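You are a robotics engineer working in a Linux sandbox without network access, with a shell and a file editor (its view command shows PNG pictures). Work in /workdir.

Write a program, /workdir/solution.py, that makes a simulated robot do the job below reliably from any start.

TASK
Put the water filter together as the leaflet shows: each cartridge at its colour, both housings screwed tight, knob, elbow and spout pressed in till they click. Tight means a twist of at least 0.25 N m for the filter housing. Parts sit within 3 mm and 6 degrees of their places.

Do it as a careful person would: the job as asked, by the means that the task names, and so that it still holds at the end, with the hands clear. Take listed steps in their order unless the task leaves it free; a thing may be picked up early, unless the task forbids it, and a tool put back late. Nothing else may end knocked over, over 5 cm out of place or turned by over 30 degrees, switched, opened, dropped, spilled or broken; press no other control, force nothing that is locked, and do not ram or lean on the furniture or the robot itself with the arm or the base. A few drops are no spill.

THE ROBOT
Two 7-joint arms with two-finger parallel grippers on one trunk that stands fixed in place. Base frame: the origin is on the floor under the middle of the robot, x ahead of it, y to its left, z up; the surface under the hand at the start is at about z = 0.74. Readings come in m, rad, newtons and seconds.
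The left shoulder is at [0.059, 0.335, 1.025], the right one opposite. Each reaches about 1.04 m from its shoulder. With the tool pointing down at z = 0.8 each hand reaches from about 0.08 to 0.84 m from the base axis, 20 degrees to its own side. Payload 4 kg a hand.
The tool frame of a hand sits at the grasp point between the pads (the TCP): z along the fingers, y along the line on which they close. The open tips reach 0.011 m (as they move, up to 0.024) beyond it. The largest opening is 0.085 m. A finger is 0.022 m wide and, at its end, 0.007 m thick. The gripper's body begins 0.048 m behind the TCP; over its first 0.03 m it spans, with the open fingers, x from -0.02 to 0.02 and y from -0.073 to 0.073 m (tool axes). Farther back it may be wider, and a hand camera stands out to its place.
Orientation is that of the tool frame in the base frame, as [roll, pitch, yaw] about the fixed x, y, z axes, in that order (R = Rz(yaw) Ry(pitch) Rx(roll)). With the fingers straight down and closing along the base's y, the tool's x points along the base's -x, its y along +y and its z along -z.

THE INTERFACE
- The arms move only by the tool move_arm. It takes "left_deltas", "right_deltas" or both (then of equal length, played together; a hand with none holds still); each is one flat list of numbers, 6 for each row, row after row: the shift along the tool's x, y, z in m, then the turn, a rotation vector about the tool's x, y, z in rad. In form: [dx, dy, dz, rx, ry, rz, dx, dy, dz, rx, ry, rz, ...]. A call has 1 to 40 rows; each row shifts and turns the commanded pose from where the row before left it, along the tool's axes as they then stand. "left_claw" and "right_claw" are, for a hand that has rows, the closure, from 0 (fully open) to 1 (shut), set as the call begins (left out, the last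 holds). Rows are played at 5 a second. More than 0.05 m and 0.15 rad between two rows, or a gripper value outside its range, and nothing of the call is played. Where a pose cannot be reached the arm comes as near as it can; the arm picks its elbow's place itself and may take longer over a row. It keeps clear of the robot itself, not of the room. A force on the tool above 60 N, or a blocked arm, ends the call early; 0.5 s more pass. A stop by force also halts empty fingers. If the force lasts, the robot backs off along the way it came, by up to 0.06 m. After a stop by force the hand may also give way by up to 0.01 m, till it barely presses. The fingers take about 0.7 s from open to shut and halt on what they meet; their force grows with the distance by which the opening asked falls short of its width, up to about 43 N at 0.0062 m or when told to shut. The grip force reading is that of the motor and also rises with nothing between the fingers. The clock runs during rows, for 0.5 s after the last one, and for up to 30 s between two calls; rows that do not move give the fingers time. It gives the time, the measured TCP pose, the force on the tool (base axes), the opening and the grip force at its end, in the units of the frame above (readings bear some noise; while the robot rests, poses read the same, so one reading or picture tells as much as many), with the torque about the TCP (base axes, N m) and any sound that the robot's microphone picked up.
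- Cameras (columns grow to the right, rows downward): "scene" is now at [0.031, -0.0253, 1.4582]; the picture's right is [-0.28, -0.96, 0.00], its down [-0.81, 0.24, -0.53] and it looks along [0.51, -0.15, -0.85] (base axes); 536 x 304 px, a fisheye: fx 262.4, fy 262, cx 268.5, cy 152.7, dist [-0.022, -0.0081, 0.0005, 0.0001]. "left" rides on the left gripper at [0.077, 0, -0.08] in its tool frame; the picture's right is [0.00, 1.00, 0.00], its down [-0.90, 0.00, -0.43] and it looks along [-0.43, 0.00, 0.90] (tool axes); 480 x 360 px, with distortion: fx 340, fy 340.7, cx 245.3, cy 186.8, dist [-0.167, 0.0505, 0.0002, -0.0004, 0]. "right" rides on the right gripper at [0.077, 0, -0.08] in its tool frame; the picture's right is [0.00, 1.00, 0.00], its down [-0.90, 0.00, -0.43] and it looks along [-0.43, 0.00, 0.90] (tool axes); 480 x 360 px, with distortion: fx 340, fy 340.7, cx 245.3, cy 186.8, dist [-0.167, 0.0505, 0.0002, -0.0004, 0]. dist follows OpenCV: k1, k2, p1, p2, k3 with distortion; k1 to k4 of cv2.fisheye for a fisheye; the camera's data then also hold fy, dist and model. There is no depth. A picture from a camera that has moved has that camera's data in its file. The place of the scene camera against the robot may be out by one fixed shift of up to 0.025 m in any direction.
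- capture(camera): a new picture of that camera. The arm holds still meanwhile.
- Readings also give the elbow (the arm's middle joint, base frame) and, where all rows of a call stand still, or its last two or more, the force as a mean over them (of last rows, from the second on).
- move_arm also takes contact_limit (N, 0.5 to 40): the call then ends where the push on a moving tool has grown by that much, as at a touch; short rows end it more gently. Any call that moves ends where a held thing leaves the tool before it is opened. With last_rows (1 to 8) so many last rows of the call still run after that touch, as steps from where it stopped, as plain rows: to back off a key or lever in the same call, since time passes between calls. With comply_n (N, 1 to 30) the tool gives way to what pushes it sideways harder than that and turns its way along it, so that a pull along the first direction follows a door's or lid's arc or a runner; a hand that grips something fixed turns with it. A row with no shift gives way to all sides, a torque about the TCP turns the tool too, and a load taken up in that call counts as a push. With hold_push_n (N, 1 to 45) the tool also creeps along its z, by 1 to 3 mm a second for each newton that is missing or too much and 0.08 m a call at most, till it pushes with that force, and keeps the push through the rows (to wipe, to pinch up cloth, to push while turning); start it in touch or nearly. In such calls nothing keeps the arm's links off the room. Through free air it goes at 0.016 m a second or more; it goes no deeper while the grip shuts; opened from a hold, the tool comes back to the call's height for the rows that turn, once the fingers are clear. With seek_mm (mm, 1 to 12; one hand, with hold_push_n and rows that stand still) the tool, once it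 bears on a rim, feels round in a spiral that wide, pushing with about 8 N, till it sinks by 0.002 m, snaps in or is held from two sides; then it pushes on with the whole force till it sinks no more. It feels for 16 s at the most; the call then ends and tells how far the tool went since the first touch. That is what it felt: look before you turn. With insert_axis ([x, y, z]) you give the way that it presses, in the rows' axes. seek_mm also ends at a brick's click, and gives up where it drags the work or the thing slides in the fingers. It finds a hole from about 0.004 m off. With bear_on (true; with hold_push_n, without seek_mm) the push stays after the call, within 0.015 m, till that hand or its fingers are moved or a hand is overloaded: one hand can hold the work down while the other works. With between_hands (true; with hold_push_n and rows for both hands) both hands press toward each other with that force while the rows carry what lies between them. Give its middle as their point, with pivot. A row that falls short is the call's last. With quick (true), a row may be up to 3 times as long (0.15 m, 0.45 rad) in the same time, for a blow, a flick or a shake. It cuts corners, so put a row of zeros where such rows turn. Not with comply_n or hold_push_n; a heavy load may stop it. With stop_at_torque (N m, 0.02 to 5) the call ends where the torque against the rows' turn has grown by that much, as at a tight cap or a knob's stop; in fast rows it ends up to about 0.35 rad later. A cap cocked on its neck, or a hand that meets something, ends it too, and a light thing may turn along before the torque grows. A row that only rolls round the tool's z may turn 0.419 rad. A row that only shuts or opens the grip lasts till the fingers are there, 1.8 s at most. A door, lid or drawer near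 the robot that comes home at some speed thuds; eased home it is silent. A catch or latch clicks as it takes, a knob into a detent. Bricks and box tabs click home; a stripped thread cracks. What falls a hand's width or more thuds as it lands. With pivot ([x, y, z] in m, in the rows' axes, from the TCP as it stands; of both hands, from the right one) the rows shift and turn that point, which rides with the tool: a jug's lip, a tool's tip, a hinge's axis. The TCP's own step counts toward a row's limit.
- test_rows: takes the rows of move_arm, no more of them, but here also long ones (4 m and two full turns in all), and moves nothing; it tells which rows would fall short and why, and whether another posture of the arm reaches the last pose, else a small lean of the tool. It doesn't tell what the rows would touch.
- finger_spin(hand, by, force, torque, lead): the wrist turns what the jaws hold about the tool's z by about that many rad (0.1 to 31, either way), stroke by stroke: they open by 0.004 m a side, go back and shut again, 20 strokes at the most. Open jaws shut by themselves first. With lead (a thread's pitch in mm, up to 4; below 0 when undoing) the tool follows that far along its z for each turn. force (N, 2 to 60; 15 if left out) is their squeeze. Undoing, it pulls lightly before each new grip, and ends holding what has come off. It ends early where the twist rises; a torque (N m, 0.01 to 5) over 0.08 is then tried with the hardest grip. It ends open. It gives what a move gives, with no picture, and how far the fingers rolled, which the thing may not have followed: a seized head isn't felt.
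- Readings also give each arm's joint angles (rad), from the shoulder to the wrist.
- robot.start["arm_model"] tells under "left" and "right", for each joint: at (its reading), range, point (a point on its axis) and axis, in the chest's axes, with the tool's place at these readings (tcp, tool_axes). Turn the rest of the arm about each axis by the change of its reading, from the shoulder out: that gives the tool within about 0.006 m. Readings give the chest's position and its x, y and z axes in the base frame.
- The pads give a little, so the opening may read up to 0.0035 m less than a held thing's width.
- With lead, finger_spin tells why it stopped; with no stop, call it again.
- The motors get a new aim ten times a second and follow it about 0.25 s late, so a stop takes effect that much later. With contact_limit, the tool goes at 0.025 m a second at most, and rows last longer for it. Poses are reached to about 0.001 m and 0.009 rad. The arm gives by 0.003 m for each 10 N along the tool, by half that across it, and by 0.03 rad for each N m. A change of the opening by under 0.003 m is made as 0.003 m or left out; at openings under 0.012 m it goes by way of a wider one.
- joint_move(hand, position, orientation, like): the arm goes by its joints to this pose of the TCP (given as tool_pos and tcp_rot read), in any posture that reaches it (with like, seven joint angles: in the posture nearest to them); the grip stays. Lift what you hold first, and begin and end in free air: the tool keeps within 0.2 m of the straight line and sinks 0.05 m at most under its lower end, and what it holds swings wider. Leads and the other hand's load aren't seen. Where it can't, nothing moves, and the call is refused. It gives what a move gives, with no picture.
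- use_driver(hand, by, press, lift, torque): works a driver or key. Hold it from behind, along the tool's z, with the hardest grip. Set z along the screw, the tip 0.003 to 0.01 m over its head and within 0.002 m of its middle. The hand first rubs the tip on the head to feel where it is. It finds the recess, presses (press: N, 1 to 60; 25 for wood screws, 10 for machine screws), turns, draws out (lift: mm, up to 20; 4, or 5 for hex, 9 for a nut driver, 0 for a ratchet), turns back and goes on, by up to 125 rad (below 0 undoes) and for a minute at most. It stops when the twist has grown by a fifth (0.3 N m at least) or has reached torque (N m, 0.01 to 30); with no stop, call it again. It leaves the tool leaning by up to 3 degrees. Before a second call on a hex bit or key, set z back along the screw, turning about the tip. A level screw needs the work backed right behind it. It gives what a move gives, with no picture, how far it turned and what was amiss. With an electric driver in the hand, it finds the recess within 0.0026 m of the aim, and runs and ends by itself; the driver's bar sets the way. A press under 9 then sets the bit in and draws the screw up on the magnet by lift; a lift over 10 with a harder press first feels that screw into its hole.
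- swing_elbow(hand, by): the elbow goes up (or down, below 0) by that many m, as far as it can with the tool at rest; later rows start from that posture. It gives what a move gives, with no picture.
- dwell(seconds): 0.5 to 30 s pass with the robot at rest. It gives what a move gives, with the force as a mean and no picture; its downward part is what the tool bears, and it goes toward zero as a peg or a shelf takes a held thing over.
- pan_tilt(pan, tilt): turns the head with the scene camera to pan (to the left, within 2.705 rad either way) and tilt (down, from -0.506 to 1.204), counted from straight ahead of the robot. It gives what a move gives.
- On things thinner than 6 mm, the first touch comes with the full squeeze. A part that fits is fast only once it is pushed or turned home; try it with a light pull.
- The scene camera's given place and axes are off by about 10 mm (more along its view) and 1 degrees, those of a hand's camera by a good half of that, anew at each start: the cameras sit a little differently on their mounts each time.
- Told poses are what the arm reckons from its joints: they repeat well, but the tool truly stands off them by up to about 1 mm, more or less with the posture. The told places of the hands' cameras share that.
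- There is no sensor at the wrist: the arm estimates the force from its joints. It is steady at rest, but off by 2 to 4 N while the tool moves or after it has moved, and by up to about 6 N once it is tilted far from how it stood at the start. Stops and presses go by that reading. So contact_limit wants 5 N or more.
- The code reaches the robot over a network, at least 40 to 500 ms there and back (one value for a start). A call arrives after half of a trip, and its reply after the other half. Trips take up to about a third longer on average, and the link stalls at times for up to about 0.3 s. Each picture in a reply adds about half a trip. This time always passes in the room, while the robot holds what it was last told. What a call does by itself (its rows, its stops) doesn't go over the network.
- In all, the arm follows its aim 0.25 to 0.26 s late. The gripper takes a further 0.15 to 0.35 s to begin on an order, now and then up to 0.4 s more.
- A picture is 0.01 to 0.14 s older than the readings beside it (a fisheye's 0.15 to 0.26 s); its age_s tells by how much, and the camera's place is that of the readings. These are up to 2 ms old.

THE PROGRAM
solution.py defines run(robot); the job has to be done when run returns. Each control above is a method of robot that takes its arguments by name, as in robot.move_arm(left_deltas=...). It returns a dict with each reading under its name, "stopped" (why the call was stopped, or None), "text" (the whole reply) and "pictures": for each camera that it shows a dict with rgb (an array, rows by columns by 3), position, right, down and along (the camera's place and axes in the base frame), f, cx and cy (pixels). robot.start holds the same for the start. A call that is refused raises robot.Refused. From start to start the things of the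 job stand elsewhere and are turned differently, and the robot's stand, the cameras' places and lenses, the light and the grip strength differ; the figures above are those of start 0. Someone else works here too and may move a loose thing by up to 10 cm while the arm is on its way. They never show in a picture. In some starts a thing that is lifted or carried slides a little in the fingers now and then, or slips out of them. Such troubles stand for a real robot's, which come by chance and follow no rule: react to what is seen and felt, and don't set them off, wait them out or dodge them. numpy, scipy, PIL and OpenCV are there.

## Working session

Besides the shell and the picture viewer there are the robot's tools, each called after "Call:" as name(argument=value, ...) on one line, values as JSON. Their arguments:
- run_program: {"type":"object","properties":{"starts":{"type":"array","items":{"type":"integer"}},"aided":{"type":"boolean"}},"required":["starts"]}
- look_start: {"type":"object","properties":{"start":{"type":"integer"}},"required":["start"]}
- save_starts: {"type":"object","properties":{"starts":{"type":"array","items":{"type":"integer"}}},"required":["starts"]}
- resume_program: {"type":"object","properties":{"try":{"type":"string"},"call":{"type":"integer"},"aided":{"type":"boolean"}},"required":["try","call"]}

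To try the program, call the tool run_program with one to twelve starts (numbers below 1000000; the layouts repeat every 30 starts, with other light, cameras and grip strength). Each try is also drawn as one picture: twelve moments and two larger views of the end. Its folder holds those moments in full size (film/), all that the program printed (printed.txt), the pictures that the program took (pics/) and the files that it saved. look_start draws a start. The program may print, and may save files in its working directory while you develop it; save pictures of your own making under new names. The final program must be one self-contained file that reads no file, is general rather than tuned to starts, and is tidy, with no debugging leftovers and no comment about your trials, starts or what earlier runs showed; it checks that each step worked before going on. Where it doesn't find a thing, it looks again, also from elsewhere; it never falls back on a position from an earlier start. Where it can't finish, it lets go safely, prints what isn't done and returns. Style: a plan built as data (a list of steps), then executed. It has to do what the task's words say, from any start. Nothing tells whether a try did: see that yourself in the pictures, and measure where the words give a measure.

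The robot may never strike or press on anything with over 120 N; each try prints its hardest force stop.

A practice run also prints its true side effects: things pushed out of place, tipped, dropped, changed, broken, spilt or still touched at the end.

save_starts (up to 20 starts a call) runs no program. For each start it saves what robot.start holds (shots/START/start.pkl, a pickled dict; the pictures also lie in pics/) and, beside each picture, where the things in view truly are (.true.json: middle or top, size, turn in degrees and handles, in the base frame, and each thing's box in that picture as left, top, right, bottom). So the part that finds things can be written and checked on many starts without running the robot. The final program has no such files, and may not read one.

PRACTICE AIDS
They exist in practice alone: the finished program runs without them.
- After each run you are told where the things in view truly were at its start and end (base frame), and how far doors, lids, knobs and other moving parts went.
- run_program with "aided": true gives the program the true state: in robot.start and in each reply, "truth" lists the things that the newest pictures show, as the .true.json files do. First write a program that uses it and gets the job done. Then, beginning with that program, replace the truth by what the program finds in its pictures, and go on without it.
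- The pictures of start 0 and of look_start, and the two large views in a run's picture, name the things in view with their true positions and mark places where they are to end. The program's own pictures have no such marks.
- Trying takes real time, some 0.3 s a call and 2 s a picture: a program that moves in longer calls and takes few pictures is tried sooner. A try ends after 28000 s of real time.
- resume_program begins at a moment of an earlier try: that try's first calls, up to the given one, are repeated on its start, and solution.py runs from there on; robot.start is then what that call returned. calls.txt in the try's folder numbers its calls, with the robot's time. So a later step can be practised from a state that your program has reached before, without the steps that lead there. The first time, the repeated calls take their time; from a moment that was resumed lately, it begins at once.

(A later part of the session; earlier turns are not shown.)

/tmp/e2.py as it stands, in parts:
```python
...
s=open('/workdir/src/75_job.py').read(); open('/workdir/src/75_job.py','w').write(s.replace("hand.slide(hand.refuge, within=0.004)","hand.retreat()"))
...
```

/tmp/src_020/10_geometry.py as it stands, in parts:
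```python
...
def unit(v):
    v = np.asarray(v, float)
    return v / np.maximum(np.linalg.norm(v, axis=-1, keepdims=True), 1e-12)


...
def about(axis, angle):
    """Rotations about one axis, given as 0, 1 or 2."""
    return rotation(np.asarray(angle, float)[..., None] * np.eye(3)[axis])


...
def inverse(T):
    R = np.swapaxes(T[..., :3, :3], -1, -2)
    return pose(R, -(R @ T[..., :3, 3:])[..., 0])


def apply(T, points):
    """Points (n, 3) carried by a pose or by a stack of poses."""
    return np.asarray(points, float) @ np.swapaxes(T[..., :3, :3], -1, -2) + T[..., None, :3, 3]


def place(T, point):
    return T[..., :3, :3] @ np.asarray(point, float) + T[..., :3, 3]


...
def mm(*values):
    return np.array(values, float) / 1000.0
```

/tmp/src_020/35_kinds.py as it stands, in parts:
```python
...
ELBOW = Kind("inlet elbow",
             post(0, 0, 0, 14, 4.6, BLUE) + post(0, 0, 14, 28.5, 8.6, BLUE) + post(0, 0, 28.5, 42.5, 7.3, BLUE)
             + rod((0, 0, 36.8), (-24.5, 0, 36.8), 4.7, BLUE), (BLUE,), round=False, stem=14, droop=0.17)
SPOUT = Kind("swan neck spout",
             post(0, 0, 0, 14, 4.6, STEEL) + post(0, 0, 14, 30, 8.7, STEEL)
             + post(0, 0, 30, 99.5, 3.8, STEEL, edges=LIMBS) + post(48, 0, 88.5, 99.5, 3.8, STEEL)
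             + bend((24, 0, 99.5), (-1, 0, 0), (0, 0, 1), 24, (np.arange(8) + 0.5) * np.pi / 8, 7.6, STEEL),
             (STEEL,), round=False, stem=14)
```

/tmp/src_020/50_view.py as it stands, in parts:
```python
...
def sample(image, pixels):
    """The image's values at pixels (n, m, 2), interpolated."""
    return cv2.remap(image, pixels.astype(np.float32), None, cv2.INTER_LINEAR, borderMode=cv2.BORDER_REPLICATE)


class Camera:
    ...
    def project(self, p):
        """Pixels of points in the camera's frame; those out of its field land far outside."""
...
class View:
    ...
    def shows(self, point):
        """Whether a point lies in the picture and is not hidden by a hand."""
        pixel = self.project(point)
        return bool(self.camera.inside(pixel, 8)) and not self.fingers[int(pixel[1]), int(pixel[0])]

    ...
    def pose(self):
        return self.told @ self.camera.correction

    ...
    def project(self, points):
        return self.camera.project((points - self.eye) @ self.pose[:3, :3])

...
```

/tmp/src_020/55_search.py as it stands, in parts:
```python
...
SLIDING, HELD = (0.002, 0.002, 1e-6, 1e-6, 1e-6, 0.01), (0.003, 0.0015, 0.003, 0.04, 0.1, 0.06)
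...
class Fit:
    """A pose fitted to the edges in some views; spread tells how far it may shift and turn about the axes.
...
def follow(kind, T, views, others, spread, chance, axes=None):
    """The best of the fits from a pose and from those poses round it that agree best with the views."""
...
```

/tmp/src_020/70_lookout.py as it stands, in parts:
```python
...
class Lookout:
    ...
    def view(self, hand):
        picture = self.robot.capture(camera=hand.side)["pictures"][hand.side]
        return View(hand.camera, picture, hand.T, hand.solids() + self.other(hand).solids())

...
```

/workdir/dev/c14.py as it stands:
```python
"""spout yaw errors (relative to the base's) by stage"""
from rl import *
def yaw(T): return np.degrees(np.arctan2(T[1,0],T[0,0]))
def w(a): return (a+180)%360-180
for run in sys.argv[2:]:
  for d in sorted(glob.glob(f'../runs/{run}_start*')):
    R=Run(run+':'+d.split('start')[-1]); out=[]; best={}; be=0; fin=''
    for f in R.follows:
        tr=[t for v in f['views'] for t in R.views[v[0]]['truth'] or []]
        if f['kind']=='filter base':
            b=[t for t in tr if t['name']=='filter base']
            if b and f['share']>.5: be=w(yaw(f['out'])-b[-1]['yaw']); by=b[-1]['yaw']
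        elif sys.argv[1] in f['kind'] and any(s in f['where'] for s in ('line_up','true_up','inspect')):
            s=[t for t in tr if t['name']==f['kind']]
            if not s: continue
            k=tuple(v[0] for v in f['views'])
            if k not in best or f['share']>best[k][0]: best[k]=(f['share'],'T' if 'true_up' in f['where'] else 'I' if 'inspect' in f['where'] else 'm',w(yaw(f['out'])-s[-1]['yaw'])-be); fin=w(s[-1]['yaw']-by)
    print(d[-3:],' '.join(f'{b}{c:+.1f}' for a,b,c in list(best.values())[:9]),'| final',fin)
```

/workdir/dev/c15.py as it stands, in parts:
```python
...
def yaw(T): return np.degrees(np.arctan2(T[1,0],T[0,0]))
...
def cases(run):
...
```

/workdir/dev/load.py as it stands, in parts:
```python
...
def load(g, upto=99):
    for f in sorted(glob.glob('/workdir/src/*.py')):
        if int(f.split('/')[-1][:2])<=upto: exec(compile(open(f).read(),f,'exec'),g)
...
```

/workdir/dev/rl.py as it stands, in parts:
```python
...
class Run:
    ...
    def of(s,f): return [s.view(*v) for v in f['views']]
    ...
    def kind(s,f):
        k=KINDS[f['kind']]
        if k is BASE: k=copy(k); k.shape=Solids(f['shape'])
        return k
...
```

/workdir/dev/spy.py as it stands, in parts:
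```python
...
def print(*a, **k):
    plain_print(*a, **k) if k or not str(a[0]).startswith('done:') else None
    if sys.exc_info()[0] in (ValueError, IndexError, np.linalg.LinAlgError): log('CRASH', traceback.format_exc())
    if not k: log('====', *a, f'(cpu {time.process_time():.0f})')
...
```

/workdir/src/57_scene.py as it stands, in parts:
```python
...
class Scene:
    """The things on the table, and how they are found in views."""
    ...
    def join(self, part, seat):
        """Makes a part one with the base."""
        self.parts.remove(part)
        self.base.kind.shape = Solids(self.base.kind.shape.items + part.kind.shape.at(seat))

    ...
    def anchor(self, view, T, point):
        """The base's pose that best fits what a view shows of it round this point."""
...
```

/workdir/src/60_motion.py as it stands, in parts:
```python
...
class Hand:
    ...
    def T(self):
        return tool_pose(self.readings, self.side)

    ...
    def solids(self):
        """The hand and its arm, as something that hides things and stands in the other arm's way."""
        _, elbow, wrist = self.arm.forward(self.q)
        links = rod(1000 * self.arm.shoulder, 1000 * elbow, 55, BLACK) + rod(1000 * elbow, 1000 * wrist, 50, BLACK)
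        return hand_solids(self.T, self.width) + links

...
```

View /workdir/v/a.png

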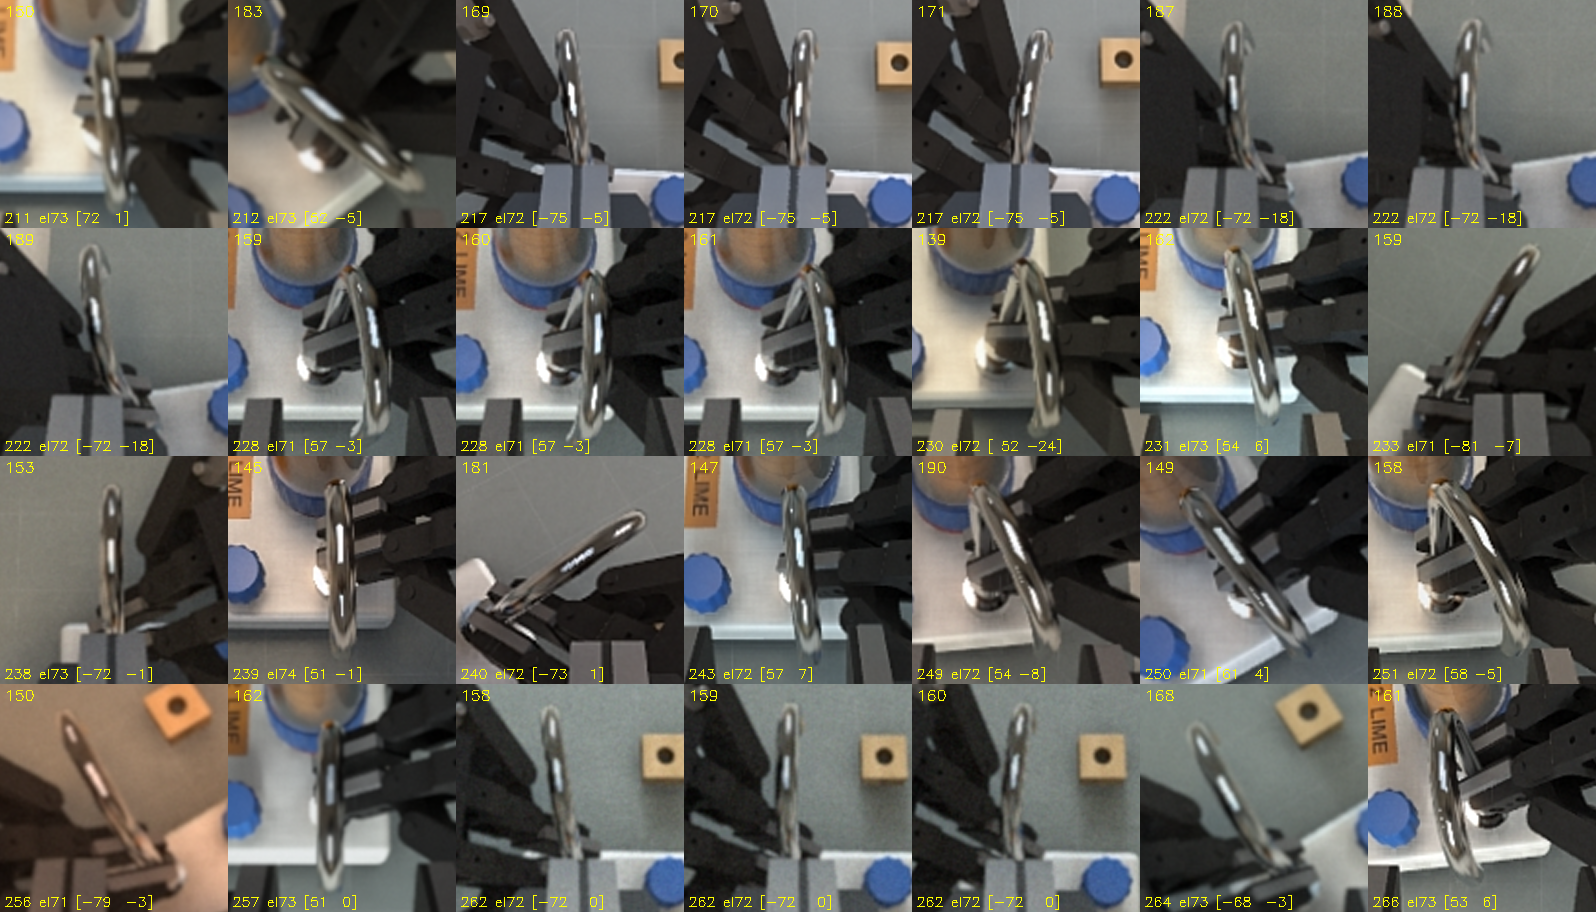

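```bash
cd /workdir/dev; export OMP_NUM_THREADS=1 OPENBLAS_NUM_THREADS=1; grep -n "def sample" -A8 ../src/50_view.py; sed -n 52,68p ../src/50_view.py; cat > c17.py <<'E'
from c15 import *
C=pickle.load(open('/tmp/top.pkl','rb')); Rs={}
for c in C:
    k=c['run']+':'+c['name']; Rs.setdefault(k,Run(k)); c['view']=Rs[k].view(*c['views'][0])
def turn(view,T,lo=20,hi=160,soft=4,half=4.5,mode='coh',slack=3,mask=True):
    a=np.radians(np.linspace(lo,hi,40)); r=np.arange(-half-slack,half+slack+.01,.5); th=np.arange(-.5,.5,.005)
    P=np.stack(np.broadcast_arrays(24-24*np.cos(a)[:,None],r,99.5+24*np.sin(a)[:,None]),-1)/1000
    W=apply(T@pose(about(2,th)),P.reshape(-1,3)); px=view.project(W).reshape(len(th),-1,2)
    I=sample(view.rgb,px).mean(-1).reshape(len(th),len(a),len(r))
    G=I[...,2:]-I[...,:-2]; G=G/np.sqrt(np.abs(G)+soft) if soft>0 else G/(np.abs(G)-soft)
    w=np.sin(a)[:,None]
    if mode=='coh': S=(G*w).sum(1)**2
    elif mode=='abs': S=(np.abs(G)*w).sum(1)**2
    elif mode=='cross': S=(G*w)[:,:20].sum(1)*(G*w)[:,20:].sum(1)
    n=int(4*half)-1
    if mode=='sym':
        S=np.stack([-(G[...,k:k+n]*G[...,k:k+n][...,::-1]*w).sum((1,2)) for k in range(G.shape[-1]-n+1)],1)
    else: S=np.stack([S[:,k:k+n].sum(1) for k in range(S.shape[1]-n+1)],1)
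    return th[S.max(1).argmax()]
for kw in (dict(),dict(mode='cross'),dict(mode='abs'),dict(mode='sym'),dict(soft=-8),dict(soft=-8,mode='sym'),dict(soft=-8,mode='cross'),dict(lo=35,hi=145),dict(lo=5,hi=175)):
    e=np.array([w(yaw(c['T'])+np.degrees(turn(c['view'],c['T'],**kw))-c['truth']) for c in C])
    print(kw,f'rms {np.sqrt(np.mean(e**2)):.1f} med {np.median(abs(e)):.1f}',' '.join(f'{x:.0f}' for x in e))
print(' '.join(c['name'][1:] for c in C))
E
python3 c17.py
```

```text
12:def sample(image, pixels):
13-    """The image's values at pixels (n, m, 2), interpolated."""
14-    return cv2.remap(image, pixels.astype(np.float32), None, cv2.INTER_LINEAR, borderMode=cv2.BORDER_REPLICATE)
15-
16-
17-class Camera:
18-    """A lens, and the error of its mount as far as it has been measured."""
19-
20-    def __init__(self, picture):
    def inside(self, pixels, border=0):
        return np.all((pixels >= border) & (pixels <= np.array(self.shape[::-1]) - 1 - border), axis=-1)


class View:
    """One picture, with the place that it was taken from and the hands that may hide part of it."""

    def __init__(self, camera, picture, tool=None, hands=()):
        self.camera, self.tool, self.hands = camera, tool, list(hands)
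        axes = np.column_stack([picture["right"], picture["down"], picture["along"]])
        self.told = pose(Rotation.from_matrix(axes).as_matrix(), picture["position"])
        self.rgb = cv2.GaussianBlur(picture["rgb"].astype(np.float32), (0, 0), 0.6)

    @cached_property
    def maps(self):
        """For each colour, how many pixels deep in it each pixel lies; under BORDER, minus the way to a border."""
        grey = self.rgb.mean(axis=2)
{} rms 2.4 med 1.5 -4 -4 -5 -1 -1 -2 1 1 1 1 2 -0 2 2 2 0 5 -2 -2 2 -0 0 0 0 -3 -5 -4 -2 -1 3 -6 0 -2 -4 -2 -0 -0 1 1 1
{'mode': 'cross'} rms 2.5 med 1.3 -4 -4 -5 -1 -1 -3 1 1 1 1 1 -0 2 2 2 0 5 2 -2 2 -1 -0 0 0 -5 -5 -4 -2 -0 4 -5 0 -1 -4 -2 -0 0 0 1 1
{'mode': 'abs'} rms 3.1 med 1.4 -0 -4 -4 -3 -6 -2 -1 -1 -0 1 1 -0 3 4 4 0 -1 5 1 -0 0 1 0 1 -0 -1 -4 -2 0 1 -4 -2 -0 -3 4 4 5 6 2 -10
{'mode': 'sym'} rms 3.6 med 1.3 0 1 0 -2 -2 0 -1 2 2 1 1 -0 5 5 6 0 -5 7 1 1 1 -2 1 1 -1 -1 -6 -2 -1 1 1 -0 0 -2 6 6 4 8 8 -7
{'soft': -8} rms 2.6 med 1.6 -4 -4 -5 -1 -1 -3 1 1 1 1 2 -0 2 2 2 0 5 2 -3 2 -1 0 0 1 -5 -5 -4 -2 1 -3 -6 0 -2 -4 -2 0 -0 1 1 -3
{'soft': -8, 'mode': 'sym'} rms 4.4 med 1.9 0 1 0 -14 -2 -0 -2 3 2 1 1 -0 4 5 5 1 -1 7 1 1 1 -1 -1 0 -1 -1 -7 -2 -2 7 2 4 0 -1 6 6 4 8 10 -7
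{'soft': -8, 'mode': 'cross'} rms 2.8 med 1.6 -4 -4 -5 -1 -1 -3 1 1 1 1 1 -0 2 2 2 -0 5 2 -3 2 -1 0 0 0 -5 -5 -4 -2 -6 -4 -5 1 -2 -5 -2 -0 0 1 1 -3
{'lo': 35, 'hi': 145} rms 2.1 med 1.0 -5 -4 -5 -1 -1 -1 -0 1 1 1 1 -0 2 3 3 0 1 -1 -1 2 0 -0 0 -1 -2 4 -4 -2 0 1 -4 1 -1 -4 -2 0 0 1 1 0
{'lo': 5, 'hi': 175} rms 2.5 med 1.1 -4 -4 -5 -1 -0 -3 1 1 1 1 2 0 1 2 2 0 5 -1 -1 2 -1 -0 0 1 -5 -4 -4 -2 -1 4 -5 0 -2 -4 -2 -0 0 1 1 1
11 11 11 12 12 12 17 17 17 22 22 22 28 28 28 30 30 31 31 33 38 39 39 40 43 43 49 49 50 50 51 51 56 57 62 62 62 64 64 66
```

```bash
cd /workdir/dev; export OMP_NUM_THREADS=1 OPENBLAS_NUM_THREADS=1; cat > c18.py <<'E'
"""spout yaw from single views of the inspection and of the line-up"""
from c15 import *
for run in sys.argv[1:]:
  for d in sorted(glob.glob(f'../runs/{run}_start*')):
    R=Run(run+':'+d.split('start')[-1]); pick={}; ch=np.random.default_rng(0)
    for f in R.follows:
        if f['kind']=='filter base': base=f
        elif 'swan' in f['kind'] and 'line_up' in f['where']: pick['m']=(f,base)
        elif 'swan' in f['kind'] and 'inspect' in f['where']: pick.setdefault('I',(f,base))
    o=[]
    for tag,(f,base) in pick.items():
        V=R.of(f); tr={t['name']:t for v in V for t in v.truth or []}
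        if 'swan neck spout' not in tr: continue
        truth=tr['swan neck spout']['yaw']+(w(yaw(base['out'])-tr['filter base']['yaw']) if 'filter base' in tr else 0)
        T=f['out']@pose(about(2,np.radians(truth-yaw(f['out']))+ch.uniform(-.07,.07))) if tag=='m' else f['T']
        for v in V:
            e=place(inverse(base['out']),v.eye)-mm(129,20,160); el=np.degrees(np.arcsin(unit(e)[2])); az=np.degrees(np.arctan2(e[1],e[0]))
            seen=np.mean([v.shows(p) for p in apply(T,mm((10,0,119),(24,0,123),(40,0,117),(48,0,105),(48,0,90)))])
            if seen<.8: continue
            fits=[follow(SPOUT,T@pose(about(2,a)),[v],f['others'],(.001,.001,.001,.015,.015,.15),ch) for a in (0,-.3,-.15,.15,.3)]
            a=max(fits,key=lambda x:x.share); b=max(fits,key=lambda x:x.found*x.share)
            o.append(f"{tag} el{el:.0f} az{az:.0f} d{1000*np.linalg.norm(e):.0f}: {w(yaw(a.T)-truth):+.1f} {w(yaw(b.T)-truth):+.1f}")
    print(d[-3:],' | '.join(o),flush=True)
E
(timeout 560 python3 c18.py 019 020 > /tmp/a.txt 2>&1 & timeout 560 python3 c18.py 021 > /tmp/b.txt 2>&1; wait); cat /tmp/a.txt /tmp/b.txt | grep el
```

```text
194 I el83 az-164 d189: +5.3 +6.5 | I el9 az-22 d164: -1.5 -1.5
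199 I el82 az-170 d180: +0.2 +4.4 | I el8 az-20 d165: -2.3 -2.3
207 m el27 az164 d268: -0.7 -0.7 | I el82 az179 d188: +2.3 +2.1 | I el27 az163 d267: -0.4 -0.4
211 I el80 az-177 d181: -2.4 +2.9 | I el75 az-0 d261: -0.7 -0.7
212 I el82 az174 d191: +1.9 +1.9 | I el75 az-4 d203: +0.6 +0.6
222 m el11 az-148 d270: +8.4 +4.4 | I el73 az-167 d253: +1.4 +1.4
228 I el82 az179 d194: +3.4 +3.4 | I el73 az-2 d198: +0.2 +0.6
230 I el82 az156 d182: -2.4 -2.4 | I el74 az-24 d202: -0.5 -0.5
231 I el82 az-173 d181: +1.8 +1.9 | I el74 az7 d201: +0.2 +0.2
233 m el43 az164 d257: +0.5 +0.3 | I el72 az-177 d265: -0.5 -0.5
238 m el44 az161 d249: +0.3 +0.3
239 I el82 az179 d187: +2.0 +2.0 | I el76 az-1 d204: -1.2 -1.3
240 m el27 az157 d259: +0.4 +0.3 | I el74 az-180 d259: -1.7 -1.7
243 I el74 az5 d207: -0.2 -0.2
249 I el74 az-4 d202: -0.4 -1.4
250 I el73 az7 d200: -0.4 -0.4
251 I el73 az-4 d201: +0.2 +0.1
256 m el42 az-141 d251: +1.6 +1.6
257 I el75 az6 d197: -2.1 -2.1
262 m el18 az-138 d240: +1.3 +1.3
264 m el43 az-137 d242: +2.1 +2.1 | I el75 az-174 d259: +1.7 +2.7
266 I el75 az8 d200: -0.2 -0.2
```

```bash
cd /workdir/dev; export OMP_NUM_THREADS=1 OPENBLAS_NUM_THREADS=1; cat > c19.py <<'E'
from c15 import *
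E=[]
for name,n,R,f,base,top,side,motion,truth in cases(sys.argv[1]):
    ch=np.random.default_rng(0); S=Scene(ch); S.base.kind=R.kind(base); S.base.T=base['out']; S.board.T=R.scene['D']; S.parts=[]
    T=f['T']; point=mm(105,20,46+18)
    fit=follow(S.base.kind,S.base.T,[top],S.solids(S.base,S.tray),SLIDING,ch); A=S.anchor(top,fit.T,point); t2=copy(top); t2.told=S.base.T@inverse(A)@top.told
    def scan(v,spread):
        th=np.arange(-.45,.46,.03); fits=[Fit(SPOUT,T@pose(about(2,a)),[v],f['others'],spread,(3,2,2)) for a in th]
        a=max(fits,key=lambda x:x.share); 
        y=np.array([w(yaw(x.T)-truth) for x in fits]); s=np.array([x.share for x in fits]); wt=np.exp(25*(s-s.max()))*(abs(y-w(yaw(a.T)-truth))<10)
        return [w(yaw(a.T)-truth),y@wt/wt.sum()]
    r=scan(top,(.001,.001,.001,.015,.015,.03))+scan(t2,(.001,.001,.001,.015,.015,.03))+scan(t2,(.0005,.0005,.001,.008,.008,.03))
    print(name,n,' '.join(f'{a:+5.1f}' for a in r),flush=True) if max(map(abs,r))>2.5 else 0; E.append(r)
print('rms',np.sqrt(np.mean(np.square(E),0)).round(1),'max',np.abs(E).max(0).round(1))
E
(timeout 560 python3 c19.py 020 > /tmp/a.txt 2>&1 & timeout 560 python3 c19.py 021 > /tmp/b.txt 2>&1; wait); cat /tmp/a.txt /tmp/b.txt
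```

```text
211 150  -7.6  -4.7  -2.3  -4.2  -8.9  -6.8
211 152  -0.6  -0.8  -0.9  -1.0  +7.0  +6.2
212 183  -5.1  -5.3 -12.5  -9.6  -5.0  -5.4
212 184  -2.0  -2.6  -2.0  -2.4  -4.9  -3.5
212 185  -4.1  -5.4  -3.6  -5.7  -4.1  -4.6
217 170  -3.4  -3.2  -3.4  -3.4  -2.9  -1.9
217 171  -3.7  -2.9  -3.9  -2.5  -3.8  -3.1
222 187 +17.8 +16.6 +16.7 +16.2 +18.2 +17.0
222 188 +11.9 +11.1 +18.9 +16.8 +19.4 +18.3
222 189  +9.0  +7.3 +17.1 +15.8 +17.3 +16.7
228 159  +6.7  +7.1 -16.6 -17.0  +7.7  +7.5
228 161 +12.5  +9.1  +1.3  +2.0  +1.4  +2.4
rms [6.2 5.5 7.8 7.4 7.5 7. ] max [17.8 16.6 18.9 17.  19.4 18.3]
240 181 -12.1 -11.8 -12.3 -13.4  +2.7  +2.6
249 190  -5.2  -5.9  -4.6  -5.3  -4.5  -4.6
249 191  +4.0  +0.6  -4.8  -1.9  +4.3  +1.4
251 158  -0.8  -0.5  +2.6  +1.3  +2.5  +1.3
256 150  +2.3  +2.4  +2.5  +2.7  +2.6  +2.7
257 162  -5.0  -4.6  -3.6  -3.9  -3.5  -3.4
262 158 +17.4 +17.4 +17.1 +17.3 +17.4 +17.2
262 159 +17.6 +17.1 +26.3 +26.2 +26.4 +25.8
262 160 +18.0 +17.8 +27.1 +27.0 +27.3 +27.4
264 168 +28.6 +28.5 +28.8 +28.7 +28.7 +28.7
264 169 +29.2 +29.4 +28.9 +28.8 +28.3 +28.3
266 161 -18.2 -17.8 -20.3 -19.5 -20.3 -19.2
rms [13.6 13.5 15.4 15.3 15.1 14.9] max [29.2 29.4 28.9 28.8 28.7 28.7]
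```

```bash
cd /workdir/dev; export OMP_NUM_THREADS=1 OPENBLAS_NUM_THREADS=1; grep -h "insert/lower/feel\|insert/push\|HEARD" ../runs/021_start250/log.txt | awk '$1>1380' | cut -c1-110 | sed -n '1,2p;$p'; cat > c20.py <<'E'
"""elbow yaw in the inspection under tighter priors"""
from c15 import *
E=[]; 
for run in sys.argv[1:]:
  for d in sorted(glob.glob(f'../runs/{run}_start*')):
    R=Run(run+':'+d.split('start')[-1]); ch=np.random.default_rng(0); last=None; cases_=[]
    for f in R.follows:
        if 'inlet' in f['kind'] and 'inspect' in f['where']:
            k=tuple(v[0] for v in f['views'])
            if k==last: cases_.append((prev,f))
            last=k; prev=f
    for f0,f in cases_:
        V=R.of(f); tr={t['name']:t for v in V for t in v.truth or []}; seat=f['T']
        if 'inlet elbow' not in tr or 'filter base' not in tr: continue
        truth=tr['inlet elbow']['yaw']+w(yaw(seat)-tr['filter base']['yaw'])
        r=[w(yaw(max((f0,f),key=lambda x:x['share'])['out'])-truth)]
        def fit(views,spread): return w(yaw(max((Fit(ELBOW,seat@pose(about(2,a),mm(0,0,1)),views,f['others'],spread) for a in (0,-.15,.15)),key=lambda x:x.share).T)-truth)
        for s in ((.001,.001,.002,.015,.015,.15),(.0003,.0003,.002,.005,.005,.15),(.0001,.0001,.002,.002,.002,.15)): r+=[fit(V,s),fit(V[:1],s)]
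        print(d[-3:],tr['inlet elbow']['tilt'],' '.join(f'{a:+5.1f}' for a in r),flush=True) if max(map(abs,r))>3.5 else 0; E.append(r)
print(len(E),'rms',np.sqrt(np.mean(np.square(E),0)).round(1),'mean',np.mean(E,0).round(1),'max',np.abs(E).max(0).round(1))
E
(timeout 560 python3 c20.py 020 > /tmp/a.txt 2>&1 & timeout 560 python3 c20.py 021 > /tmp/b.txt 2>&1; wait); cat /tmp/a.txt /tmp/b.txt
```

```text
1403.9 # 656 insert/lower/feel/play R move_ 5 contact_limit=8.00 | p 109.9 32.8 102.3 | F -2.7 -1.6 6.7 | M -0
1404.7 # 657 insert/push R move_ 1  | p 109.9 32.8 102.3 | F -2.6 -1.1 8.0 | M -0.30 -0.05 0.37 | w 8.0 g48  
1412.7 # 667 insert/push R move_ 1  | p 110.0 33.4 101.0 | F -0.4 -1.1 6.0 | M -0.11 -0.20 0.33 | w 8.0 g49  
212 0  +3.6  +2.0  -0.5  -0.2  -1.5  -1.1  -1.7
212 0  +5.1  +4.5  -0.6  +0.3  -0.9  -0.7  -1.2
239 0  +3.6  +3.6  -1.4  +2.4  -1.5  -0.8  -1.5
25 rms [2.3 2.2 1.2 1.4 1.1 1.2 1.3] mean [ 0.3  0.  -0.1 -0.4 -0.6 -0.7 -0.9] max [5.1 4.5 2.9 2.5 2.7 2.8 2.8]
243 0  +3.7  +2.9  -0.6  +0.3  +0.0  -0.1  -0.5
250 0  +3.5  +3.4  +0.4  +1.3  +0.5  +1.0  +0.5
27 rms [1.6 1.5 1.6 1.2 1.3 1.  1.4] mean [0.8 0.7 0.1 0.5 0.5 0.3 0.5] max [3.7 3.4 3.4 2.5 3.  2.  3.2]
```

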